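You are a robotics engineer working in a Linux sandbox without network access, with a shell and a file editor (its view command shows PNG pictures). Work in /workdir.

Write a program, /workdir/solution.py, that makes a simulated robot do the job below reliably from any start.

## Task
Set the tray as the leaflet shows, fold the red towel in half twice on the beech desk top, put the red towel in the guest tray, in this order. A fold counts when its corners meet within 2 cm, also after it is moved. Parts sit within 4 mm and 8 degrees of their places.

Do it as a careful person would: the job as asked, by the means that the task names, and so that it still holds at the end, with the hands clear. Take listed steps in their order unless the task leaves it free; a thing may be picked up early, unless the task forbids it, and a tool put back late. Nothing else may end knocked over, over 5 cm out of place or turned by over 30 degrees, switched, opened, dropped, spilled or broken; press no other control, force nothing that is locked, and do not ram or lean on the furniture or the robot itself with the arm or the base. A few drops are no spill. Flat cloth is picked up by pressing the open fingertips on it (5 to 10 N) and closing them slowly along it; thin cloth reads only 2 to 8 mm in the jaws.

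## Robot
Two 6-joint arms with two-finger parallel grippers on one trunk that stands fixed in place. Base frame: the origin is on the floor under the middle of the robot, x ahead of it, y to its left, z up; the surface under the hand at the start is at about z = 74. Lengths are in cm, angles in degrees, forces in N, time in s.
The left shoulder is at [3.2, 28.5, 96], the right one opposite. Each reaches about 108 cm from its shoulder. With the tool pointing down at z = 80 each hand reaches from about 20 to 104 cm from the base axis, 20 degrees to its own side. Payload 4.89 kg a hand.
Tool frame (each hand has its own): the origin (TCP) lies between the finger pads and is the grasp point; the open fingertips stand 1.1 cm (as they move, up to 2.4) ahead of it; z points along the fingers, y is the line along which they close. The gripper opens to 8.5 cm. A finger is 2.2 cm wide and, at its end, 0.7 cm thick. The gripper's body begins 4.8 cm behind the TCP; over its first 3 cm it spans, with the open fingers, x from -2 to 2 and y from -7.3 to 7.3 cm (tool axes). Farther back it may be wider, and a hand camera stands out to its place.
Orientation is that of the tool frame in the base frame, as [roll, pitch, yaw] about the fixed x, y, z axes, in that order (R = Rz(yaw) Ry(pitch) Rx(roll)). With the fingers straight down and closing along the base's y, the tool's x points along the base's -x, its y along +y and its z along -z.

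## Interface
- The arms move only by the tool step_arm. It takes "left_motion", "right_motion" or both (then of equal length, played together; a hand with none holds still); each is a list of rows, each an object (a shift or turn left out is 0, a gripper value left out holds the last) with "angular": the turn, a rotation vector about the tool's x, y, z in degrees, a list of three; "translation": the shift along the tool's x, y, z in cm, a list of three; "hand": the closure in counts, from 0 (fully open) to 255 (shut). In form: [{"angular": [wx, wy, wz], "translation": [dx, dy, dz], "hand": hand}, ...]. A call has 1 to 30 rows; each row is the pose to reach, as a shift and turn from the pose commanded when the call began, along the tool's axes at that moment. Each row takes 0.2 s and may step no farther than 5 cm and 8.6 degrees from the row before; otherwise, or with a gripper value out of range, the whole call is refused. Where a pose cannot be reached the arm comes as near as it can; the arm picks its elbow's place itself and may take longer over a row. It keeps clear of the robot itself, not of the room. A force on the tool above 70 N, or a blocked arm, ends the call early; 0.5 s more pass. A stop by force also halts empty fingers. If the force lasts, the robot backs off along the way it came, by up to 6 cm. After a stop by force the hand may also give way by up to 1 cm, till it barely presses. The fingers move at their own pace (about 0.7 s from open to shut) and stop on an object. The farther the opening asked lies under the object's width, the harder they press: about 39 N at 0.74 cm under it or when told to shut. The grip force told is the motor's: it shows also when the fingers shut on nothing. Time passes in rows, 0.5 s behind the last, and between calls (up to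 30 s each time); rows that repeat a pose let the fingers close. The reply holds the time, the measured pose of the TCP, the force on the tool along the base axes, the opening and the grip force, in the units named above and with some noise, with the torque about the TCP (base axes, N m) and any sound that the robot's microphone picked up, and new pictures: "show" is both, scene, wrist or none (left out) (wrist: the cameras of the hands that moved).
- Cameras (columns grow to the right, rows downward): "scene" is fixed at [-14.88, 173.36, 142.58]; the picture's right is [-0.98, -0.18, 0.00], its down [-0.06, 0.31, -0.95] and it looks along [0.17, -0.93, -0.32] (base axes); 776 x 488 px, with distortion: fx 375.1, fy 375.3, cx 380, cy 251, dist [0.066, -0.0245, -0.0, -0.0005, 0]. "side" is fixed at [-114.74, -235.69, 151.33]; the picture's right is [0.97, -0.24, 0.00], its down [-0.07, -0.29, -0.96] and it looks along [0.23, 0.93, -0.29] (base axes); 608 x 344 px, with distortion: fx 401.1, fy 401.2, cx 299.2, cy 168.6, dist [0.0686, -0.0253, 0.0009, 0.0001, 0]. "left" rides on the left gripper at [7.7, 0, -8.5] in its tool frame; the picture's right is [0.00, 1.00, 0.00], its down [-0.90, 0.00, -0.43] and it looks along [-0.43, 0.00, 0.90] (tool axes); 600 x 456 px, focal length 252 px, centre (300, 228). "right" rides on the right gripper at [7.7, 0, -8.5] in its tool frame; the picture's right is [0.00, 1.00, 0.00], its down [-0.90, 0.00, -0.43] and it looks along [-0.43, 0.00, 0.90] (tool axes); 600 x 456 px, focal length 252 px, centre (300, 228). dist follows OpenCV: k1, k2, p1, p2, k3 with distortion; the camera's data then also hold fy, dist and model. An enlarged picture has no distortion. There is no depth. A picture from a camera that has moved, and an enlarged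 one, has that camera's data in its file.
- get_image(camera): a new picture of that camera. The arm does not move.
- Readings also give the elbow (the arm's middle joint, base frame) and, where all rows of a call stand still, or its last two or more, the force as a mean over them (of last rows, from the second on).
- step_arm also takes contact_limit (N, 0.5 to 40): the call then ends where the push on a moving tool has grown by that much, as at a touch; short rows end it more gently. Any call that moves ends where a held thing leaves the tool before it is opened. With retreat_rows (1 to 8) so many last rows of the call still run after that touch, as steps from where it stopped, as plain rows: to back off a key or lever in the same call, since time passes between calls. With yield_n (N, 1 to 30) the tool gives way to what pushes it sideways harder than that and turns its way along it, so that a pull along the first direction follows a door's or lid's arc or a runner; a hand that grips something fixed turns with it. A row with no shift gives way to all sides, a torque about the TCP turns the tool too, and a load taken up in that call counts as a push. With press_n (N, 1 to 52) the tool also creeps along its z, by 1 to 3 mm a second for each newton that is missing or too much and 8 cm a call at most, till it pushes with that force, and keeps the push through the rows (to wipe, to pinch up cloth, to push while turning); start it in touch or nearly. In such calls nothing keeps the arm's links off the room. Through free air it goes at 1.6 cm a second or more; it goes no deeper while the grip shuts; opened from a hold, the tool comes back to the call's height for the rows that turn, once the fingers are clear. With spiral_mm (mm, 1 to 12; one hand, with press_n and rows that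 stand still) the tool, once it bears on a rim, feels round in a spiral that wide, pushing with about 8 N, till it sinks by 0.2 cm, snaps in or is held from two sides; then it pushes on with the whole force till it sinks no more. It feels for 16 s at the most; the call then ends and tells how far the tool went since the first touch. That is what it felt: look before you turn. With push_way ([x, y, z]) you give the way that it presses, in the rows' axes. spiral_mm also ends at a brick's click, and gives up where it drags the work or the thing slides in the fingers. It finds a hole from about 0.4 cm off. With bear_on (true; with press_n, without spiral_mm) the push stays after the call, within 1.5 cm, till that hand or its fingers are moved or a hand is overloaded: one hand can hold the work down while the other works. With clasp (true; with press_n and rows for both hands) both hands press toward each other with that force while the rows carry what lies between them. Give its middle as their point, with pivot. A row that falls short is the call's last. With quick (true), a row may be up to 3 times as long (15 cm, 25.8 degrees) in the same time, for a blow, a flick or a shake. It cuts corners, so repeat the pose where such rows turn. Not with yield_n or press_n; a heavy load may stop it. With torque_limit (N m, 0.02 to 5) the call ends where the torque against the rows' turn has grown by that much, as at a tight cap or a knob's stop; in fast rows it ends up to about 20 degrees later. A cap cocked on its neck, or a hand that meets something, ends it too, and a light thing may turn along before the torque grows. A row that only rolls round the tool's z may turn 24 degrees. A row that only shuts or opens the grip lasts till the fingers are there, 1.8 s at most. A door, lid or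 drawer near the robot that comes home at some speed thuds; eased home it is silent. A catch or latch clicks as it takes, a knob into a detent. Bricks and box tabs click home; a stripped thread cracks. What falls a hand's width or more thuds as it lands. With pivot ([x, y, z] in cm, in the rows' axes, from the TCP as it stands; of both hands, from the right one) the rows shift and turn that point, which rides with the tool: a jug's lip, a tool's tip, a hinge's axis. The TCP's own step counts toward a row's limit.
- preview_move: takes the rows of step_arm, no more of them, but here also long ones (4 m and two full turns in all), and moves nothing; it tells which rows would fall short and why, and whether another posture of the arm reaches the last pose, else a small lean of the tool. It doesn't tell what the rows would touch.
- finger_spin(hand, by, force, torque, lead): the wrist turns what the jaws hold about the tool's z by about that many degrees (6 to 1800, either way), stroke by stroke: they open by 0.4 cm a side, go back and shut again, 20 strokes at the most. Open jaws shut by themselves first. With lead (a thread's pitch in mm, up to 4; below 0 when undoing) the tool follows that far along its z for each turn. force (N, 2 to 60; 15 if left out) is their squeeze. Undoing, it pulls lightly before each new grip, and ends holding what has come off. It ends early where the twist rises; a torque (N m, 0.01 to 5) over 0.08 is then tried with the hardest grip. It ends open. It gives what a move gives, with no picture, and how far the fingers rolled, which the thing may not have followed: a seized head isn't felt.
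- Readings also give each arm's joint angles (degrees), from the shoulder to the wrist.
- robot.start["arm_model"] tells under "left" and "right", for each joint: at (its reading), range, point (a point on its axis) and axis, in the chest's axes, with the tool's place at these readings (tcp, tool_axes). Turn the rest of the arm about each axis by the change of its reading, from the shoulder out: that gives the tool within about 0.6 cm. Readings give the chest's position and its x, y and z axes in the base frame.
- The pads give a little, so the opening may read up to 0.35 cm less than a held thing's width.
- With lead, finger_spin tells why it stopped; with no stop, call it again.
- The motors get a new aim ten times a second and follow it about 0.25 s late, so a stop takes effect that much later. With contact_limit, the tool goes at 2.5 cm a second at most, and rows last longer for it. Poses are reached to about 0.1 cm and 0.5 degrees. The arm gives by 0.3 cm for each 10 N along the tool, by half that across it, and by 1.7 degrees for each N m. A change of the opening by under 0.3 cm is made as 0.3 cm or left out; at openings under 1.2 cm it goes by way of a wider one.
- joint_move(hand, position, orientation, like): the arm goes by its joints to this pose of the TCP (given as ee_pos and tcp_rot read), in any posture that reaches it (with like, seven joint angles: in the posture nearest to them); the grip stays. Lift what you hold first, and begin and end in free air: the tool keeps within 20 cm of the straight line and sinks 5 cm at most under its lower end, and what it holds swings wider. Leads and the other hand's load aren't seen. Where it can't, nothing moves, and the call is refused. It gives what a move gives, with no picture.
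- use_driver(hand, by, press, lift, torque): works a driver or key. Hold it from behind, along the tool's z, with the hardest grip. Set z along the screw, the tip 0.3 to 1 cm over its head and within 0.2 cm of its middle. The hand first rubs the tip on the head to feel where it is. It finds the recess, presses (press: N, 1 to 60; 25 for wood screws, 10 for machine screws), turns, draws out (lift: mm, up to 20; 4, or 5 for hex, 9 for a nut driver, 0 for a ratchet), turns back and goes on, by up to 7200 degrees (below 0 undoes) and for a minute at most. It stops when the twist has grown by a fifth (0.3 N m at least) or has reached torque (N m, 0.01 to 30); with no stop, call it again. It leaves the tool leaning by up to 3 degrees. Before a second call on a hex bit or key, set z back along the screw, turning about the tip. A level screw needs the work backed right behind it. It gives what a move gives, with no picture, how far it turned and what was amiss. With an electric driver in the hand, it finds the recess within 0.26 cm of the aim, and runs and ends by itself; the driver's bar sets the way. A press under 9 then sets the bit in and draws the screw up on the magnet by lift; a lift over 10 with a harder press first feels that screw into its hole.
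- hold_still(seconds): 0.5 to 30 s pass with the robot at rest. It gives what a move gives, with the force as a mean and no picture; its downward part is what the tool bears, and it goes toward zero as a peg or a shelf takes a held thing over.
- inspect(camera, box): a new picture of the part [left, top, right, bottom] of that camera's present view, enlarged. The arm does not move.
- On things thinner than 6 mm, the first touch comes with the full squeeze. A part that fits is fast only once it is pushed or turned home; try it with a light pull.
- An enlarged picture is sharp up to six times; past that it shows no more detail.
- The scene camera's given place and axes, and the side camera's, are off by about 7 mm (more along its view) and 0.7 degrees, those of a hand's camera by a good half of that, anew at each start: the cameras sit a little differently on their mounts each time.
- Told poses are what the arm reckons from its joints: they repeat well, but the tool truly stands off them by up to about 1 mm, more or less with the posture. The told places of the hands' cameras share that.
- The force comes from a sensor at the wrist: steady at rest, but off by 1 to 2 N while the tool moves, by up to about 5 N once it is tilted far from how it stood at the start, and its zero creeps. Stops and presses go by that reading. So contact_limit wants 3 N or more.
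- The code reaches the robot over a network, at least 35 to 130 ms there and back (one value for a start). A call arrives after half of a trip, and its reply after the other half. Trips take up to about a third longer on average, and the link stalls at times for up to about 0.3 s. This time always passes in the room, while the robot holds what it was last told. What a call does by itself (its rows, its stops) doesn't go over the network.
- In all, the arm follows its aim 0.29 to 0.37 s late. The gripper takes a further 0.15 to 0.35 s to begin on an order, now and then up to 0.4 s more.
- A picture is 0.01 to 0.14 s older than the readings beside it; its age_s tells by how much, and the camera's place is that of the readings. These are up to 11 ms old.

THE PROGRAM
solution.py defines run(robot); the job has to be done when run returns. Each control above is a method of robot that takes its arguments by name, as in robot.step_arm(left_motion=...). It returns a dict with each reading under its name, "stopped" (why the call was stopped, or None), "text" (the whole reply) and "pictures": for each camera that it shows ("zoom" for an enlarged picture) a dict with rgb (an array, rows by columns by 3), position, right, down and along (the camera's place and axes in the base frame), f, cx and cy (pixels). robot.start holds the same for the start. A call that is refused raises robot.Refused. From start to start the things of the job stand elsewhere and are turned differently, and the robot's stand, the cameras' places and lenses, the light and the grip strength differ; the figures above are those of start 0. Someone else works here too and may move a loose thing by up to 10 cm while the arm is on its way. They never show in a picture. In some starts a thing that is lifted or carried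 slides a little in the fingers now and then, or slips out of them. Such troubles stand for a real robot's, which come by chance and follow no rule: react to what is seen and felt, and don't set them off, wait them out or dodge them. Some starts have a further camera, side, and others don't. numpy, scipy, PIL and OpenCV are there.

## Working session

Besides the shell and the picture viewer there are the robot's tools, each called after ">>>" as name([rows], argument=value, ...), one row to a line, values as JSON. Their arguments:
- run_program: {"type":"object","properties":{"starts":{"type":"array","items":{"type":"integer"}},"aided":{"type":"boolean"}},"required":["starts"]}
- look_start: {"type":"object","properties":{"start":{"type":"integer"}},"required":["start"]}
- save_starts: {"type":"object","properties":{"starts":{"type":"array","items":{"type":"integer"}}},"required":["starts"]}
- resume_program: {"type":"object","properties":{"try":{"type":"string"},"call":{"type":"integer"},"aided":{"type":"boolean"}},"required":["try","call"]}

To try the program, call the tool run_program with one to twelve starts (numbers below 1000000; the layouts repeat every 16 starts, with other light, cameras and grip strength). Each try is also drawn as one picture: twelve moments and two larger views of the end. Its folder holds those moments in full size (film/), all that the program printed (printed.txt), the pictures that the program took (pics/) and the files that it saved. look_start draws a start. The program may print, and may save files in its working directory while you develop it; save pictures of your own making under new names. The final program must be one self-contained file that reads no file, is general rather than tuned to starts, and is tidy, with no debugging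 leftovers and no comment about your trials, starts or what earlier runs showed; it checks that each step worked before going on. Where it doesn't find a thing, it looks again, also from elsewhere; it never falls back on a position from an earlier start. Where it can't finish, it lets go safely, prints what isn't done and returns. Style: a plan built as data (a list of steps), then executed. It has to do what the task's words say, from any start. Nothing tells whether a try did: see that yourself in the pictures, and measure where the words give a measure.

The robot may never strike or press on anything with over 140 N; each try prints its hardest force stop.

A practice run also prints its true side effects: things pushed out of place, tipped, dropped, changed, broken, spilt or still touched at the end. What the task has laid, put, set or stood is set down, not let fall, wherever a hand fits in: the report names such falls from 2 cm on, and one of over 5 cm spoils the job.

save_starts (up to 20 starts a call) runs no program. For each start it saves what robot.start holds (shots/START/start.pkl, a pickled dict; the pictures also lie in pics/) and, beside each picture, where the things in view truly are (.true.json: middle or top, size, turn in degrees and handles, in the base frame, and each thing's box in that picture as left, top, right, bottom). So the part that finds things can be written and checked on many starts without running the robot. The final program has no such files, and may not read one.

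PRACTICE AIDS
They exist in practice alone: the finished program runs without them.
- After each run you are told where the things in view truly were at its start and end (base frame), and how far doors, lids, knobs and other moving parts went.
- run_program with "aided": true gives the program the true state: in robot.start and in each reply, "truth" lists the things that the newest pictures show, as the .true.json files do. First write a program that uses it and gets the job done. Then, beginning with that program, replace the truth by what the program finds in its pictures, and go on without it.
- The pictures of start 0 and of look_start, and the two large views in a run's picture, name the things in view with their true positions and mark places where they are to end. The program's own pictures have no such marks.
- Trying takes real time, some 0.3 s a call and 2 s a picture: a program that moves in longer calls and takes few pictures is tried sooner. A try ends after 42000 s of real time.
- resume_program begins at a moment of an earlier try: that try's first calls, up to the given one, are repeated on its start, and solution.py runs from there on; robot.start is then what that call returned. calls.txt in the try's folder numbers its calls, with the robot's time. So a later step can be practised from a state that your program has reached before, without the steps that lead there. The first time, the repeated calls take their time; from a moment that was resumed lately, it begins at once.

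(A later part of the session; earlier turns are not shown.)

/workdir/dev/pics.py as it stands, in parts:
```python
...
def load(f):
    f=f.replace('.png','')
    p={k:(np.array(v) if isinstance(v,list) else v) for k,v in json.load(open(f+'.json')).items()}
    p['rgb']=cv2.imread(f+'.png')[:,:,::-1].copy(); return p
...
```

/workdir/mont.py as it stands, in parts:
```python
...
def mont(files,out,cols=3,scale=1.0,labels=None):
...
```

```bash
cd /workdir && cat src/a_head.py src/b_motion.py
```

```text
"""Set the guest tea tray, fold the red towel twice and lay it in the tray.

Lengths are in cm and angles in degrees, in the robot's base frame.  A hand's pose is the
6-vector (x, y, z, yaw, lean x, lean y): at yaw 0 the hand camera looks along +x and the jaws
close along y; the lean is the way the fingers point off the vertical, its length the angle.
"""
import itertools
from dataclasses import dataclass

import cv2
import numpy as np
from scipy import ndimage, optimize
from scipy.spatial.transform import Rotation

HANDS = ("left", "right")
SIDE = {"left": 1.0, "right": -1.0}
UP = np.array([0.0, 0.0, 1.0])
TOOL_DOWN = np.diag([-1.0, 1.0, -1.0])
DESK_GUESS = 74.0
OPEN = 8.5
YAW_LIMIT = 125.0


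class Trouble(Exception):
    """A step did not work out."""


# ---------------------------------------------------------------- geometry

def unit(vector):
    return np.asarray(vector, float) / max(np.linalg.norm(vector), 1e-9)


def heading(angle):
    return np.array([np.cos(np.radians(angle)), np.sin(np.radians(angle))])


def bearing(vector):
    return float(np.degrees(np.arctan2(vector[1], vector[0])))


def wrap(angle, period=360.0):
    return (angle + period / 2) % period - period / 2


def across(vector):
    return np.array([-vector[1], vector[0]])


def gap(a, b):
    return float(np.linalg.norm(np.asarray(a)[:2] - np.asarray(b)[:2]))


def pose_at(xy, z, yaw=0.0, lean=(0.0, 0.0)):
    return np.array([xy[0], xy[1], z, yaw, lean[0], lean[1]], float)


def shifted(pose, xy=(0.0, 0.0), z=0.0):
    return pose + np.array([xy[0], xy[1], z, 0.0, 0.0, 0.0])


def swing(lean):
    return Rotation.from_rotvec([lean[1], -lean[0], 0.0], degrees=True).as_matrix()


def axes_of(pose):
    return swing(pose[4:]) @ Rotation.from_euler("z", pose[3], degrees=True).as_matrix() @ TOOL_DOWN


def tip_length(opening):
    """How far the fingertips stand ahead of the TCP at this opening."""
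    return float(np.interp(opening, [0.0, 2.0, 4.5, 5.8, 7.0, 8.5], [2.45, 2.42, 2.2, 1.98, 1.68, 1.1]))


def tip_pose(xy, z, opening, yaw=0.0, lean=(0.0, 0.0)):
    """The pose that puts the point between the fingertips at this place."""
    pose = pose_at(xy, z, yaw, lean)
    pose[:3] -= tip_length(opening) * axes_of(pose)[:, 2]
    return pose


# ---------------------------------------------------------------- the arms

class Arms:
    """Moves the hands along paths of poses and keeps the newest readings."""

    STILL = {"translation": [0.0, 0.0, 0.0], "angular": [0.0, 0.0, 0.0]}

    def __init__(self, robot):
        self.robot = robot
        self.reply = robot.start
        self.yaw = dict.fromkeys(HANDS, 0.0)
        self.links = {hand: self._links(hand) for hand in HANDS}

    def _links(self, hand):
        model = self.robot.start["arm_model"][hand]
        point, axis = np.array(model["point"]), np.array(model["axis"])
        tcp, along = np.array(model["tcp"]), np.array(model["tool_axes"])[2]
        hinge = unit(axis[1])
        wrist = (tcp - point[5]) @ along
        centre = tcp - wrist * along

        def span(a, b):
            return np.linalg.norm(np.cross(a - b, hinge))

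        return {"shoulder": point[0] + self.robot.start["chest position"], "wrist": wrist,
                "aside": (centre - point[0]) @ hinge, "offset": span(centre, point[4]),
                "length": span(point[3], point[1]) + span(point[4], point[3])}

    def spare_reach(self, hand, pose):
        """How much longer the arm could stretch at this pose."""
        link, along = self.links[hand], axes_of(pose)[:, 2]
        centre = pose[:3] - link["wrist"] * along - link["shoulder"]
        turn = bearing(centre) - np.degrees(np.arcsin(link["aside"] / np.linalg.norm(centre[:2])))
        hinge = np.append(across(heading(turn)), 0.0)
        elbow_end = centre - link["offset"] * unit(np.cross(along, hinge))
        return link["length"] - np.linalg.norm(np.cross(elbow_end, hinge))

    def frame(self, hand):
        turn = Rotation.from_euler("xyz", self.reply[hand + "_tcp_rot"], degrees=True)
        return np.array(self.reply[hand + "_ee_pos"], float), turn.as_matrix()

    def pose(self, hand):
        point, axes = self.frame(hand)
        lean = unit(axes[:2, 2]) * np.degrees(np.arccos(np.clip(-axes[2, 2], -1.0, 1.0)))
        yaw = bearing((swing(lean).T @ axes @ TOOL_DOWN)[:, 0])
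        return pose_at(point, point[2], self.yaw[hand] + wrap(yaw - self.yaw[hand]), lean)

    def opening(self, hand):
        return float(self.reply[hand + "_opening"])

    def _step(self, rows, **options):
        self.reply = self.robot.step_arm(**{hand + "_motion": r for hand, r in rows.items()}, **options)
        for hand in rows:
            self.yaw[hand] = self.pose(hand)[3]
        return bool(self.reply["stopped"])

    @staticmethod
    def _counts(opening):
        return int(np.clip(round(255 * (1 - opening / OPEN)), 0, 255))

    def move(self, paths, step=4.5, opening=None, **options):
        """Play equally long lists of poses together.  Returns True if the move was stopped."""
        paths = {hand: np.vstack([self.pose(hand), path]) for hand, path in paths.items()}
        legs = np.array([np.diff(path, axis=0) for path in paths.values()])
        shift = np.linalg.norm(legs[..., :3], axis=2) / step
        turn = np.hypot(legs[..., 3], np.linalg.norm(legs[..., 4:], axis=2)) / 7.5
        clock = np.append(0.0, np.cumsum(np.maximum(shift, turn).max(axis=0) + 1e-6))
        ticks = np.linspace(0.0, clock[-1], int(np.ceil(clock[-1])) + 1)[1:]
        if "contact_limit" not in options:
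            ticks = np.append(ticks[:-1], clock[-1] - np.array([0.25 * ticks[0], 0.0]))
        for part in np.array_split(ticks, int(np.ceil(len(ticks) / 30))):
            rows = {}
            for hand, path in paths.items():
                point, axes = self.frame(hand)
                poses = np.array([np.interp(part, clock, column) for column in path.T]).T
                rows[hand] = [self._row(point, axes, pose, opening) for pose in poses]
                self.yaw[hand] = poses[len(poses) // 2][3]
            if self._step(rows, **options):
                return True
        return False

    def _row(self, point, axes, pose, opening):
        turn = Rotation.from_matrix(axes.T @ axes_of(pose)).as_rotvec(degrees=True)
        row = {"translation": (axes.T @ (pose[:3] - point)).tolist(), "angular": turn.tolist()}
        return row if opening is None else dict(row, hand=self._counts(opening))

    def grip(self, hands, *openings, **options):
        """Take the jaws through these openings with the hands at rest."""
        rows = [dict(self.STILL, hand=self._counts(opening)) for opening in openings]
        return self._step({hand: rows for hand in hands}, **options)

    def rest(self, hands, rows=2, **options):
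        return self._step({hand: [self.STILL] * rows for hand in hands}, **options)
```

```bash
cd /workdir && cat src/c_vision.py
```

```text
# ---------------------------------------------------------------- pictures

CELL = 0.25
WORK_X = np.arange(50.0, 112.0, CELL)
WORK_Y = np.arange(-66.0, 66.0, CELL)


def plane(xs, ys, z):
    """A level grid of points: its rows run along x, its columns along y."""
    x, y = np.meshgrid(xs, ys, indexing="ij")
    return np.stack([x, y, np.full_like(x, z)], axis=-1)


def sample(image, pixels):
    pixels = np.asarray(pixels, np.float32)
    return cv2.remap(image, pixels[..., 0], pixels[..., 1], cv2.INTER_LINEAR, borderMode=cv2.BORDER_REPLICATE)


def ramp(value, low, high):
    return np.clip((value - low) / (high - low), 0.0, 1.0)


class Camera:
    """What is known of a hand camera: its error on the mount, and the desk's tint as it sees it."""

    def __init__(self):
        self.mount = np.zeros(6)
        self.tint = None


class View:
    """One picture of a hand camera."""

    def __init__(self, picture, camera, opening):
        self.camera, self.opening = camera, opening
        self.told_eye = np.array(picture["position"], float)
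        told = np.array([picture["right"], picture["down"], picture["along"]], float).T
        self.told_axes = Rotation.from_matrix(told).as_matrix()
        self.focal = float(picture["f"])
        self.centre = np.array([picture["cx"], picture["cy"]], float) - 0.5
        self.tone = np.log(cv2.GaussianBlur(picture["rgb"].astype(np.float32), (0, 0), 0.8) + 6.0)
        self.size = np.array(self.tone.shape[1::-1])

    @property
    def eye(self):
        return self.told_eye + self.told_axes @ self.camera.mount[:3]

    @property
    def axes(self):
        return self.told_axes @ Rotation.from_rotvec(self.camera.mount[3:], degrees=True).as_matrix()

    def project(self, points):
        local = (points - self.eye) @ self.axes
        return self.centre + self.focal * local[..., :2] / np.maximum(local[..., 2:], 0.1)

    def sees(self, points):
        """Whether these points lie in the picture and clear of the hand's own fingers."""
        pixels, slit = self.project(points), self.opening / 2
        aside, down = np.moveaxis((pixels - self.centre) / self.focal, -1, 0)
        depth = np.minimum((points - self.eye) @ self.axes[:, 2], 15.0)
        between = (np.abs(aside) * depth < slit - 0.15) & (down < 0.62)
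        beside = (np.abs(aside) > 0.15 * slit + 0.1) & (down < 0.3)
        inside = np.all((pixels > 1) & (pixels < self.size - 2), axis=-1) & (depth > 1.0)
        return inside & ((down < 0.1) | between | beside)

    def chroma(self):
        return np.stack([self.tone[..., 0] - self.tone[..., 1], self.tone[..., 2] - self.tone[..., 1]], axis=-1)

    def learn_tint(self, desk):
        grid = plane(np.arange(62.0, 92.0), np.arange(-25.0, 45.0), desk)
        self.camera.tint = np.median(sample(self.chroma(), self.project(grid))[self.sees(grid)], axis=0)

    def colour(self, name):
        """How much each pixel looks like a material, from 0 to 1, whatever the shadows."""
        red, blue = np.moveaxis(self.chroma() - self.camera.tint, -1, 0)
        if name == "clay":
            return ramp(red, 0.08, 0.22)
        if name == "grey":
            return ramp(blue - red, 0.15, 0.42)
        if name == "gold":
            return ramp(-blue, -0.2, 0.4)
        if name == "wood":
            return (1 - ramp(np.abs(blue - red), 0.15, 0.25)) * (1 - ramp(red + 0.65 * blue, 0.08, 0.16))
        return ramp(red + 0.65 * blue, 0.05, 0.15) * ramp(blue + 0.25 * red, 0.06, 0.16)


# ---------------------------------------------------------------- round things

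@dataclass(frozen=True)
class Round:
    """A turned shape.  Heights count from its foot."""

    name: str
    colour: str
    face: tuple          # inner radius, outer radius and height of its face as seen from above
    edges: tuple         # radius and height of each sharp circle
    height: float
    width: float = 0.0   # where the jaws take it
    tips: float = 0.0    # height of the fingertips there


CUP = Round("clay cup", "clay", (0.0, 2.9, 7.2), ((2.9, 7.2), (2.5, 7.1)), 7.2, 5.8, 4.0)
STRAINER = Round("tea strainer", "grey", (0.0, 2.9, 4.9), ((2.9, 4.9), (2.15, 4.75)), 4.9, 5.8, 4.15)
LID = Round("clay lid", "clay", (0.0, 2.9, 1.1), ((2.9, 1.1), (1.0, 2.8)), 3.0, 2.0, 1.45)
POT = Round("sugar pot", "grey", (0.0, 2.2, 3.8), ((2.2, 3.8), (1.94, 4.3)), 5.6, 4.4, 1.9)
BIG_RING = Round("large ring", "gold", (2.17, 2.97, 0.75), ((2.97, 0.77), (2.17, 0.5)), 0.8)
SMALL_RING = Round("small ring", "gold", (1.75, 2.48, 0.75), ((2.48, 0.77), (1.75, 0.5)), 0.8)
PARTS = (CUP, STRAINER, LID, POT)
RINGS = (BIG_RING, SMALL_RING)
TRAY_FLOOR = 0.5


def spot(shape, views, foot, near=None, within=3.0, taken=()):
    """Where the shape's face stands out best from its surroundings, and how well (0 to 1)."""
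    xs, ys = WORK_X, WORK_Y
    if near is not None:
        xs, ys = (c + np.arange(-within - 4.5, within + 4.6, CELL) for c in near[:2])
    inner, outer, height = shape.face
    radius = np.hypot(*np.mgrid[-17:18, -17:18]) * CELL
    face = (radius >= inner) & (radius <= outer - 0.1)
    around = (radius < inner - 0.3) | (radius > outer + 0.3) & (radius < outer + 1.1)
    grid = plane(xs, ys, foot + height)
    total, weight = np.zeros(grid.shape[:2]), np.zeros(grid.shape[:2])
    for view in views:
        seen = view.sees(grid).astype(np.float32)
        value = sample(view.colour(shape.colour), view.project(grid)) * seen
        kernels = [(k / k.sum()).astype(np.float32) for k in (face, around)]
        shares = [cv2.filter2D(seen, -1, k, borderType=cv2.BORDER_CONSTANT) for k in kernels]
        means = [cv2.filter2D(value, -1, k) / np.maximum(s, 0.05) for k, s in zip(kernels, shares)]
        trust = ramp(shares[0], 0.5, 0.9) * ramp(shares[1], 0.2, 0.6)
        total += trust * (means[0] - means[1])
        weight += trust
    score = total / np.maximum(weight, max(1.0, 0.6 * len(views)))
    if near is not None:
        score[np.linalg.norm(grid[..., :2] - near[:2], axis=-1) > within] = -1.0
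    for other in taken:
        score[np.linalg.norm(grid[..., :2] - other[:2], axis=-1) < 4.4] = -1.0
    best = np.unravel_index(np.argmax(score), score.shape)
    return np.append(grid[best][:2], foot), float(score[best])


def spot_all(shapes, views, foot, taken=()):
    """Find look-alike shapes together, each at a place of its own: {shape: (foot, score)}."""
    def in_order(order):
        found = {}
        for shape in order:
            found[shape] = spot(shape, views, foot, taken=[*taken, *(place for place, _ in found.values())])
        return found

    return max(map(in_order, itertools.permutations(shapes)), key=lambda f: sum(score for _, score in f.values()))


def outline(shape, count=48):
    """Points on the shape's sharp circles, and their tangents."""
    angle = np.linspace(0.0, 2 * np.pi, count, endpoint=False)
    radial = np.stack([np.cos(angle), np.sin(angle), 0 * angle], axis=-1)
    points = np.vstack([radius * radial + height * UP for radius, height in shape.edges])
    return points, np.tile(np.cross(UP, radial), (len(shape.edges), 1))


def edge_normals(view, points, tangents):
    pixels = view.project(points)
    along = view.project(points + 0.05 * tangents) - pixels
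    normals = np.stack([along[:, 1], -along[:, 0]], axis=-1)
    return pixels, normals / np.linalg.norm(normals, axis=1, keepdims=True)


def snap(shape, view, foot, shifts):
    """The shift of the foot, among those given, that lays the circles best on the picture's edges."""
    points, tangents = outline(shape)
    _, normals = edge_normals(view, foot + points, tangents)
    seen = view.sees(foot + points)
    if seen.sum() < 8:
        return foot
    pixels, normals = view.project(foot + shifts[:, None] + points[seen]), normals[seen]
    change = np.linalg.norm(sample(view.tone, pixels + normals) - sample(view.tone, pixels - normals), axis=-1)
    return foot + shifts[np.argmax(np.sqrt(np.minimum(change, 0.6)).mean(axis=1))]


def trace(shape, view, foot, tilt=(0.0, 0.0)):
    """The picture's edges next to the shape's circles: (points on the shape, pixels, normals)."""
    points, tangents = outline(shape)
    turn = swing(tilt)
    placed = foot + points @ turn.T
    pixels, normals = edge_normals(view, placed, tangents @ turn.T)
    reach = np.clip(0.16 * view.focal / np.linalg.norm(foot + shape.height * UP - view.eye), 1.8, 4.0)
    steps = np.linspace(-reach, reach, 17)
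    line = pixels[:, None] + steps[None, :, None] * normals[:, None]
    half = 0.7 * normals[:, None]
    change = np.linalg.norm(sample(view.tone, line + half) - sample(view.tone, line - half), axis=-1)
    peak = change.argmax(axis=1)
    keep = view.sees(placed) & (peak > 0) & (peak < len(steps) - 1) & (change.max(axis=1) > 0.05)
    return points[keep], line[np.arange(len(peak)), peak][keep], normals[keep]


def misfit(view, traced, foot, tilt=(0.0, 0.0)):
    points, pixels, normals = traced
    return np.sum((view.project(foot + points @ swing(tilt).T) - pixels) * normals, axis=1)


def lattice(reach, step, lift=0.0):
    flat, high = np.arange(-reach, reach + 1e-6, step), np.arange(-lift, lift + 1e-6, step)
    return np.array(list(itertools.product(flat, flat, high)))


def measure(shape, view, foot, reach=0.8, loose=False):
    """Fit the shape to one picture: its foot, its tilt and the share of its edges that agree.

    A shape that stands on something has only its level place free; a loose one also its height and tilt.
    """
    foot = snap(shape, view, foot, lattice(reach, 0.15, reach) if loose else lattice(reach, 0.1))
    state = np.append(foot, [0.0, 0.0])
    free = np.arange(5 if loose else 2)
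    for _ in range(4):
        traced = trace(shape, view, state[:3], state[3:])
        if len(traced[0]) < 12:
            return state[:3], state[3:], 0.0

        def errors(values):
            state[free] = values
            return np.append(misfit(view, traced, state[:3], state[3:]), 0.3 * state[3:])

        errors(optimize.least_squares(errors, state[free].copy(), loss="cauchy", f_scale=0.5).x)
    agree = np.abs(misfit(view, traced, state[:3], state[3:])) < 0.9
    return state[:3], state[3:], agree.sum() / len(outline(shape)[0])


def calibrate(views, places):
    """Adjust the cameras' mounts and the places of the shapes till all views agree."""
    cameras = list(dict.fromkeys(view.camera for view in views))
    shapes = list(places)
    for reach in (1.2, 0.3):
        sightings = []
        for view, shape in itertools.product(views, shapes):
            foot, _, share = measure(shape, view, places[shape], reach)
            if share > 0.4:
                sightings.append((view, shape, trace(shape, view, foot)))
        start = np.array([places[shape][:2] for shape in shapes])

        def errors(values):
            mounts, shifts = values[:6 * len(cameras)].reshape(-1, 6), values[6 * len(cameras):].reshape(-1, 2)
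            for camera, mount in zip(cameras, mounts):
                camera.mount = mount.copy()
            for shape, xy in zip(shapes, start + shifts):
                places[shape] = np.append(xy, places[shape][2])
            fits = [misfit(view, traced, places[shape]) for view, shape, traced in sightings]
            return np.concatenate(fits + [(mounts * [3.0, 3.0, 1.2, 3.0, 3.0, 3.0]).ravel(), 0.1 * shifts.ravel()])

        values = np.concatenate([camera.mount for camera in cameras] + [0.0 * start.ravel()])
        errors(optimize.least_squares(errors, values, loss="soft_l1", f_scale=0.7).x)
    return sightings
```

```bash
cd /workdir && cat src/d_bench.py src/e_tray.py; cat dev/debug.py dev/util.py dev/e_tray.py build.py
```

```text
# ---------------------------------------------------------------- the work place

class Bench:
    """The robot at the desk, with all that it has found out about the place."""

    def __init__(self, robot):
        self.robot = robot
        self.arms = Arms(robot)
        self.cameras = {hand: Camera() for hand in HANDS}
        self.desk = DESK_GUESS
        self.places = {}
        self.seated = []
        self.wood = None

    def shown(self, hand):
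        """The picture that came with the last move."""
        return View(self.arms.reply["pictures"][hand], self.cameras[hand], self.arms.opening(hand))

    def look(self, hand):
        picture = self.robot.get_image(camera=hand)["pictures"][hand]
        return View(picture, self.cameras[hand], self.arms.opening(hand))

    def go(self, hand, *poses, **options):
        if self.arms.move({hand: list(poses)}, **options):
            raise Trouble(f"the {hand} hand was stopped: {self.arms.reply['stopped']}")

    def go_both(self, paths, **options):
        if self.arms.move(paths, **options):
            raise Trouble(f"the hands were stopped: {self.arms.reply['stopped']}")

    def raised(self, hand, height):
        pose = self.arms.pose(hand)
        pose[2] = max(pose[2], self.desk + height)
        return self.within_reach(hand, pose)

    def within_reach(self, hand, pose, spare=1.5):
        """The pose, drawn in toward the shoulder as far as the arm needs."""
        inward = unit(self.arms.links[hand]["shoulder"][:2] - pose[:2])
        while self.arms.spare_reach(hand, pose) < spare:
            pose = shifted(pose, 0.5 * inward)
        return pose

    def view_from(self, hand, xy, height, yaw=0.0):
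        pose = self.within_reach(hand, pose_at(xy, self.desk + height, yaw))
        self.go(hand, self.raised(hand, min(height, 16.0)), pose, opening=OPEN, show="wrist")
        return self.shown(hand)

    def overview(self):
        """Both hands look down on the whole desk."""
        paths = {hand: [self.raised(hand, 16.0), pose_at((77.0, 23.0 * SIDE[hand]), self.desk + 42.0)] for hand in HANDS}
        self.go_both(paths, opening=OPEN, show="wrist")
        views = [self.shown(hand) for hand in HANDS]
        for view in views:
            view.learn_tint(self.desk)
        self.wood = bare_wood(views, self.desk)
        return views

    def parked(self, hand):
        return pose_at((62.0, 42.0 * SIDE[hand]), self.desk + 28.0)

    def clearance(self):
        """For each cell of the work area, how far it is to the end of the bare desk top."""
        return ndimage.distance_transform_edt(np.pad(self.wood, 1))[1:-1, 1:-1] * CELL


def bare_wood(views, desk):
    """The cells of the work area where some view shows bare desk top."""
    grid = plane(WORK_X, WORK_Y, desk)
    wood = np.zeros(grid.shape[:2], bool)
    for view in views:
        wood |= view.sees(grid) & (sample(view.colour("wood"), view.project(grid)) > 0.5)
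    return ndimage.binary_opening(wood, iterations=3)


def find_things(views, desk):
    found = {}
    for shapes, foot in (((CUP, LID), desk), ((STRAINER, POT), desk), (RINGS, desk + TRAY_FLOOR)):
        found.update(spot_all(shapes, views, foot, taken=[place for place, _ in found.values()]))
    return {shape: place for shape, (place, score) in found.items() if score > 0.3}


def feel_desk(bench):
    """Touch a bare spot of the desk with the open fingertips."""
    arms, grid = bench.arms, plane(WORK_X, WORK_Y, 0.0)
    room = np.minimum(bench.clearance(), 8.0)
    for place in bench.places.values():
        room = np.minimum(room, np.linalg.norm(grid[..., :2] - place[:2], axis=-1) - 3.0)
    room -= 0.1 * np.linalg.norm(grid[..., :2] - (70.0, -12.0), axis=-1)
    xy = grid[np.unravel_index(np.argmax(room), room.shape)][:2]
    bench.go("right", *(tip_pose(xy, bench.desk + height, OPEN) for height in (10.0, 2.0)))
    if arms.move({"right": [tip_pose(xy, bench.desk - 2.0, OPEN)]}, step=0.25, contact_limit=4.0):
        arms.rest(["right"])
        give = 0.03 * max(arms.reply["right_force"][2], 0.0)
        bench.desk = arms.pose("right")[2] - tip_length(OPEN) + 0.3 * give
    bench.go("right", bench.raised("right", 14.0))


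def survey(bench):
    """Find the parts and the rings from several sides, and calibrate the hand cameras on them."""
    views = bench.overview()
    for xy in ((70.0, -38.0), (80.0, -8.0), (62.0, -20.0), None):
        bench.places = find_things(views, bench.desk)
        missing = [shape.name for shape in PARTS + RINGS if shape not in bench.places]
        if not missing:
            break
        if xy is None:
            raise Trouble("not found: " + ", ".join(missing))
        views.append(bench.view_from("right", xy, 34.0))
    feel_desk(bench)
    parts, rings = (np.mean([bench.places[shape][:2] for shape in group], axis=0) for group in (PARTS, RINGS))
    views += [bench.view_from("right", parts, height, yaw) for height, yaw in ((19.0, 70.0), (21.0, -70.0))]
    ring_view = bench.view_from("right", rings + (-4.0, 2.0), 16.0, -10.0)
    bench.go("right", bench.parked("right"))
    views += [bench.view_from("left", parts + (-3.0, 7.0), height, yaw) for height, yaw in ((19.0, -90.0), (21.0, 40.0))]
    bench.go("left", bench.parked("left"))
    bench.places.update(find_things(views, bench.desk))
    for ring, (place, score) in spot_all(RINGS, [ring_view], bench.desk + TRAY_FLOOR).items():
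        if score > 0.3:
            bench.places[ring] = place
    calibrate(views + [ring_view], bench.places)


# ---------------------------------------------------------------- setting the tray

@dataclass(frozen=True)
class Seat:
    """One step of the leaflet: a part, what it goes into, and how high it then stands in that."""

    part: Round
    base: Round
    rise: float
    yaw: float = 0.0


SEATS = (Seat(CUP, BIG_RING, 0.0), Seat(STRAINER, CUP, 3.2), Seat(LID, STRAINER, 4.3), Seat(POT, SMALL_RING, 0.0, -50.0))
OVER_PARTS = CUP.height + 1.6


def grasp_pose(part, foot, yaw, pitch):
    return tip_pose(foot, foot[2] + part.tips, part.width, yaw, pitch * heading(yaw))


def choose_grasp(bench, seat):
    """A yaw that keeps the fingers clear of the other parts, and the least pitch that reaches both ends."""
    part, foot = seat.part, bench.places[seat.part]
    target = bench.places[seat.base] + seat.rise * UP

    def room(yaw):
        jaws, least = across(heading(yaw)), 2.0
        for other in PARTS:
            offset, top = bench.places[other][:2] - foot[:2], bench.places[other][2] + other.height - foot[2]
            for half_span, half_width, low in ((part.width / 2 + 2.5, 1.2, part.tips - 0.5), (6.3, 2.0, part.tips + 3.0)):
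                if other is not part and top > low:
                    nearest = jaws * np.clip(offset @ jaws, -half_span, half_span)
                    least = min(least, gap(offset, nearest) - half_width - other.face[1])
        return least - 0.004 * abs(yaw - seat.yaw)

    for pitch in (0.0, 5.0, 10.0, 15.0, 20.0, 25.0):
        def reaches(place, yaw, lift):
            return bench.arms.spare_reach("right", shifted(grasp_pose(part, place, yaw, pitch), z=lift)) > 1.5

        yaws = [yaw for yaw in np.arange(-90.0, 91.0, 10.0) if reaches(foot, yaw, OVER_PARTS - part.tips)]
        if yaws and room(max(yaws, key=room)) > 0.3 - pitch / 25 and reaches(target, seat.yaw, 7.0):
            return max(yaws, key=room), pitch
    raise Trouble(f"the {part.name} or its place is out of reach")


def sight(bench, shape, view, within=2.5):
    """Update the shape's place from a close view; False if it is not about where it was."""
    foot, score = spot(shape, [view], bench.places[shape][2], near=bench.places[shape], within=within)
    if score < 0.25:
        return False
    foot, _, share = measure(shape, view, foot, 0.6)
    if share > 0.3:
        bench.places[shape] = foot
    return share > 0.3


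def search(bench):
    """Look over the desk again for all that is not yet seated."""
    views = []
    for xy, yaw in (((78.0, -23.0), 0.0), ((74.0, -4.0), 20.0)):
        views.append(bench.view_from("right", xy, 36.0, yaw))
    for shapes, foot in (((CUP, LID), bench.desk), ((STRAINER, POT), bench.desk)):
        loose = [shape for shape in shapes if shape not in bench.seated]
        taken = [bench.places[shape] for shape in bench.seated]
        for shape, (place, score) in spot_all(loose, views, foot, taken).items():
            if score > 0.3:
                bench.places[shape] = place


def check_hold(bench, part):
    if abs(bench.arms.opening("right") - part.width) > 0.6:
        raise Trouble(f"the {part.name} is not in the jaws")


def pick(bench, seat):
    """Take the part.  Returns the hand's pitch."""
    arms, part = bench.arms, seat.part
    yaw, pitch = choose_grasp(bench, seat)
    opening = min(part.width + 3.0, OPEN)

    def above():
        return shifted(grasp_pose(part, bench.places[part], yaw, pitch), z=OVER_PARTS - part.tips)

    transit = above()
    transit[2] = max(transit[2], min(arms.pose("right")[2], bench.desk + 16.0))
    bench.go("right", bench.within_reach("right", transit), above(), opening=OPEN, show="wrist")
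    if not sight(bench, part, bench.shown("right")):
        raise Trouble(f"the {part.name} is not where it was")
    bench.go("right", above(), opening=opening)
    aim = bench.places[part]
    if arms.move({"right": [grasp_pose(part, aim, yaw, pitch)]}, contact_limit=6.0, show="wrist"):
        raise Trouble(f"the fingers met something on the way down to the {part.name}")
    foot, _, share = measure(part, bench.shown("right"), aim, 0.6)
    if share < 0.3:
        raise Trouble(f"the {part.name} is not between the fingers")
    bench.places[part] = foot
    if gap(foot, arms.pose("right") - grasp_pose(part, np.zeros(3), yaw, pitch)) > 0.15:
        bench.go("right", grasp_pose(part, foot, yaw, pitch))
    arms.grip(["right"], part.width + 0.5, part.width - 0.8)
    check_hold(bench, part)
    return pitch


def carry_height(bench, part, start, end):
    """The lowest height of the part's foot that clears the tray's rim and all parts near the way."""
    height, way = bench.desk + 3.2, end[:2] - start[:2]
    for other in PARTS:
        place = bench.places[other]
        nearest = start[:2] + way * np.clip((place[:2] - start[:2]) @ way / max(way @ way, 1e-6), 0.0, 1.0)
        distance = gap(place, nearest)
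        if other is not part and distance < 10.5:
            height = max(height, place[2] + other.height + 1.3 - (0.0 if distance < 7.0 else part.tips))
    return height


def held_at(bench, part, view, grip):
    """Where the held part is now (foot, tilt), given where its foot was in the tool frame."""
    check_hold(bench, part)
    point, axes = bench.arms.frame("right")
    foot, tilt, share = measure(part, view, point + axes @ grip, 1.2, loose=True)
    note('   held', part.name, (axes.T @ (foot - point)).round(2), 'was', grip.round(2), 'tilt', tilt.round(1), 'share %.2f' % share)
    return (foot, tilt) if share > 0.3 else (point + axes @ grip, np.zeros(2))


def place(bench, seat, pitch):
    """Carry the held part over and let it down into its seat."""
    arms, part, start = bench.arms, seat.part, bench.places[seat.part]
    point, axes = arms.frame("right")
    grip, lean = axes.T @ (start - point), pitch * heading(seat.yaw)
    rim = bench.places[seat.base][2] + seat.base.height

    def holding(xy, z):
        pose = pose_at(xy, z, seat.yaw, lean)
        pose[:3] -= axes_of(pose) @ grip
        return pose

    beside = bench.places[seat.base][:2] + 7.5 * across(heading(seat.yaw)) * (-1.0 if seat.yaw > 0 else 1.0) - 1.5 * heading(seat.yaw)
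    height = max(carry_height(bench, part, start, beside), rim + 1.5)
    bench.go("right", shifted(arms.pose("right"), z=height - start[2]), holding(beside, height), step=3.0, show="wrist")
    check_hold(bench, part)
    base_foot, _, share = measure(seat.base, bench.shown("right"), bench.places[seat.base], 1.0)
    note('   base', seat.base.name, base_foot.round(2), 'was', bench.places[seat.base].round(2), 'share %.2f' % share)
    if share < 0.35:
        raise Trouble(f"the {seat.base.name} is not where it was")
    bench.places[seat.base] = base_foot
    target = base_foot + seat.rise * UP
    for path in ((height, rim + 0.7), (rim + 0.7,), (rim + 0.7,), ()):
        foot, tilt = held_at(bench, part, bench.shown("right"), grip)
        point, axes = arms.frame("right")
        grip = axes.T @ (foot - point)
        if not path or gap(foot, target) < 0.12 and np.linalg.norm(tilt) < 3.0:
            break
        if np.linalg.norm(tilt) >= 3.0:
            lean = lean - tilt
        bench.go("right", *(holding(target, z) for z in path), step=2.5, show="wrist")
    seated = holding(target, target[2])
    if seated[2] + 1.0 < holding(target, rim)[2]:
        arms.move({"right": [shifted(seated, z=0.8)]}, contact_limit=5.0)
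    if not arms.reply["stopped"] or arms.pose("right")[2] < seated[2] + 1.0:
        arms.move({"right": [shifted(seated, z=-0.6)]}, step=0.25, contact_limit=4.0)
    note('   seat error', (arms.pose("right") - seated).round(2))
    if arms.pose("right")[2] > seated[2] + 0.25:
        arms.rest(["right"], press_n=8.0, spiral_mm=5.0)
    check_hold(bench, part)
    bench.places[part] = target
    arms.grip(["right"], part.width + 0.4, part.width + 1.8)
    bench.go("right", shifted(arms.pose("right"), z=part.height - part.tips + 2.5), step=2.5, show="wrist")


def is_seated(bench, seat, view):
    target = bench.places[seat.base] + seat.rise * UP
    foot, tilt, share = measure(seat.part, view, target, 0.6, loose=True)
    note('   seated?', seat.part.name, (foot - target).round(2), 'tilt', tilt.round(1), 'share %.2f' % share)
    return share > 0.3 and gap(foot, target) < 0.35 and abs(foot[2] - target[2]) < 0.4 and np.linalg.norm(tilt) < 6.0


def set_part(bench, seat):
    for _ in range(5):
        try:
            place(bench, seat, pick(bench, seat))
            if is_seated(bench, seat, bench.shown("right")):
                bench.seated.append(seat.part)
                return
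        except Trouble as trouble:
            print("again:", trouble)
            bench.arms.grip(["right"], OPEN)
        bench.go("right", bench.raised("right", 17.0))
        search(bench)
    raise Trouble(f"the {seat.part.name} could not be seated")
import time, pickle, os
def truth(r):
    t=r.get('truth') or []
    if isinstance(t,dict): t=t.get('things',t)
    return {(x['name']+('_top' if 'top' in x else '')):x for x in t}
class Spy:
    """Logs every call to log.txt and keeps every reply that has pictures."""
    def __init__(s,robot):
        s.robot=robot; s.start=robot.start; s.Refused=robot.Refused; s.n=0; s.t0=time.time(); s.f=open('log.txt','a'); s.truth=truth(robot.start)
        Spy.me=s
    def note(s,*a):
        print(*a,file=s.f,flush=True)
    def __getattr__(s,name):
        def call(**k):
            r=getattr(s.robot,name)(**k); s.n+=1
            line='#%d %.0fs %s'%(s.n,time.time()-s.t0,name)
            if 't' in r: line+=' t=%.1f'%r['t']
            for h in HANDS:
                if h+'_motion' in k and h+'_ee_pos' in r:
                    line+=' | %s%d %s %s F%s o%.2f'%(h[0],len(k[h+'_motion']),r[h+'_ee_pos'],r[h+'_tcp_rot'],r[h+'_force'],r[h+'_opening'])
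            line+=' '+' '.join('%s=%s'%(a,b) for a,b in k.items() if 'motion' not in a)
            if r.get('stopped'): line+=' STOP '+r['stopped'][:70]
            extra=[l for l in r['text'].split('\n') if not l.startswith(('t:','left_','right_','chest','left joints','right joints','stopped')) and ' times; ' not in l and l.strip()]
            if extra: line+=' TEXT '+' / '.join(extra)[:300]
            s.note(line)
            if r.get('pictures'):
                pickle.dump(r,open('reply_%03d.pkl'%s.n,'wb'))
                T=truth(r); s.truth.update(T)
                t=T.get('red towel')
                if t and (t['own_corners']!=getattr(s,'was',None)):
                    s.was=t['own_corners']; s.note('      towel',t['own_corners'],t['lies_open'],t['top_z'])
            return r
        return call
def note(*a): Spy.me.note(*a)
import sys; sys.path[:0]=['/workdir/dev','/workdir']
from lib import *
import glob,pickle,time,os,re
from mont import mont
np.set_printoptions(precision=2,suppress=True,linewidth=200)
def truth(r): return {(x['name']+('_top' if 'top' in x else '')):x for x in (r.get('truth') or [])}
def state(d):
    st=pickle.load(open(d+'/state.pkl','rb')); cams={}
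    for h,(m,t) in st['cams'].items():
        cams[h]=Camera(); cams[h].mount=m; cams[h].tint=t
    return st,cams
def reply(d,n): return pickle.load(open(d+'/reply_%03d.pkl'%n,'rb'))
def view(d,n,h='right',cams=None,key=None):
    r=reply(d,n); cams=cams or state(d)[1]; p=r['pictures'][key or h]
    v=View(p,cams[h],r.get(h+'_opening',8.5)); v.bgr=p['rgb'][:,:,::-1].copy(); v.reply=r; return v
def dots(im,px,col=(0,255,0),k=1,r=1):
    for p in np.reshape(px,(-1,2)): cv2.circle(im,tuple(((p+.5)*k).astype(int).tolist()),r,col,-1)
def run(robot):
    robot=Spy(robot); bench=Bench(robot)
    survey(bench)
    note('desk',bench.desk,{s.name:p.round(2).tolist() for s,p in bench.places.items()},[c.mount.round(2) for c in bench.cameras.values()])
    try:
        for seat in SEATS: set_part(bench,seat)
    except Trouble as t: print('FAILED',t)
    bench.go('right',bench.raised('right',17),bench.parked('right'),show='wrist')
    pickle.dump(dict(desk=bench.desk,places={s.name:p for s,p in bench.places.items()},cams={h:(c.mount,c.tint) for h,c in bench.cameras.items()},wood=bench.wood),open('state.pkl','wb'))
"""usage: build.py [experiment file]: joins src/*.py (plus dev/debug.py and the experiment) into solution.py"""
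import sys,glob
code=''.join(open(f).read() for f in sorted(glob.glob('/workdir/src/*.py')))
open('/workdir/dev/lib.py','w').write(code)
if len(sys.argv)>1:
    code+='\n\n'+open('/workdir/dev/debug.py').read()+'\n\n'+open(sys.argv[1]).read()
compile(code,'solution.py','exec')
open('/workdir/solution.py','w').write(code)
```

```bash
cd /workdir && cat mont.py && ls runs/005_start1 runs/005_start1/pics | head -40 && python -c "
from mont import mont
import glob
fs=[f'runs/005_start{s}/pics/002_zoom.png' for s in (1,2,3,5,6,9,14,15)]
mont(fs,'view/a.png',4,0.6)
"; python - <<'E'
import json
print(json.dumps(json.load(open('/workdir/shots/0/pics/000_left.true.json')),indent=None)[:3000])
E
```

```text
import sys,cv2,numpy as np
def mont(files,out,cols=3,scale=1.0,labels=None):
    ims=[cv2.imread(f) if isinstance(f,str) else f for f in files]
    h=max(i.shape[0] for i in ims); w=max(i.shape[1] for i in ims)
    rows=(len(ims)+cols-1)//cols
    M=np.zeros((rows*h,cols*w,3),np.uint8)
    for k,i in enumerate(ims):
        i=i.copy()
        lab=labels[k] if labels else (files[k][-28:] if isinstance(files[k],str) else '')
        cv2.putText(i,lab,(4,16),0,0.5,(0,255,255),1)
        M[k//cols*h:k//cols*h+i.shape[0],k%cols*w:k%cols*w+i.shape[1]]=i
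    if scale!=1: M=cv2.resize(M,None,fx=scale,fy=scale,interpolation=cv2.INTER_AREA if scale<1 else cv2.INTER_CUBIC)
    cv2.imwrite(out,M)
if __name__=='__main__':
    mont(sys.argv[4:],sys.argv[1],int(sys.argv[2]),float(sys.argv[3]))
runs/005_start1:
calls.txt
film
film.png
log.txt
pics
printed.txt
reply_001.pkl
reply_002.pkl
reply_004.pkl
reply_005.pkl
reply_006.pkl
reply_008.pkl
reply_009.pkl
solution.py

runs/005_start1/pics:
000_left.json
000_left.png
000_right.json
000_right.png
000_scene.json
000_scene.png
000_side.json
000_side.png
001_left.json
001_left.png
001_right.json
001_right.png
002_zoom.json
002_zoom.png
005_right.json
005_right.png
006_right.json
006_right.png
008_left.json
008_left.png
008_right.json
008_right.png
011_left.json
{"time_s": 0.0, "things": [{"name": "clay cup", "centre": [91.3, -10.9, 77.6], "size": [5.8, 5.8, 7.2], "yaw": -79.0, "tilt": 0, "foot_top_z": [74.0, 81.2]}, {"name": "tea strainer", "centre": [79.3, -21.7, 76.4], "size": [5.8, 5.8, 4.9], "yaw": -9.0, "tilt": 0, "foot_top_z": [74.0, 78.9], "box": [58, 289, 105, 326]}, {"name": "clay lid", "centre": [60.8, -13.8, 75.5], "size": [5.8, 5.8, 3.0], "yaw": -113.0, "tilt": 0, "foot_top_z": [74.0, 77.0], "box": [81, 196, 120, 229]}, {"name": "sugar pot", "centre": [68.9, -14.8, 76.8], "size": [4.4, 4.4, 5.6], "yaw": -89.0, "tilt": 0, "foot_top_z": [74.0, 79.6], "box": [84, 244, 123, 274]}, {"name": "red towel", "centre": [72.8, 24.9, 75.5], "corners": [[70.5, 12.8, 74.3], [89.0, 34.1, 74.1], [71.0, 42.4, 74.1], [62.6, 21.3, 74.1]], "top_z": 81.7, "own_corners": [[66.2, 23.9, 74.1], [69.5, 15.1, 74.1], [86.0, 35.8, 74.1], [71.0, 42.4, 74.1]], "lies_open": 0.42, "box": [265, 221, 423, 336]}, {"name": "beech desk top", "top": [87.8, -6.0, 74.0], "size": [119.0, 61.0], "yaw": -90.0}, {"name":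 "guest tray", "top": [74.0, -40.5, 74.5], "size": [19.8, 24.4], "yaw": -90.0}, {"name": "guest tray", "centre": [79.6, -40.5, 75.0], "size": [21.0, 37.0, 2.0], "yaw": -90.0, "tilt": 0, "foot_top_z": [74.0, 76.0], "box": [0, 213, 81, 368]}]}
```

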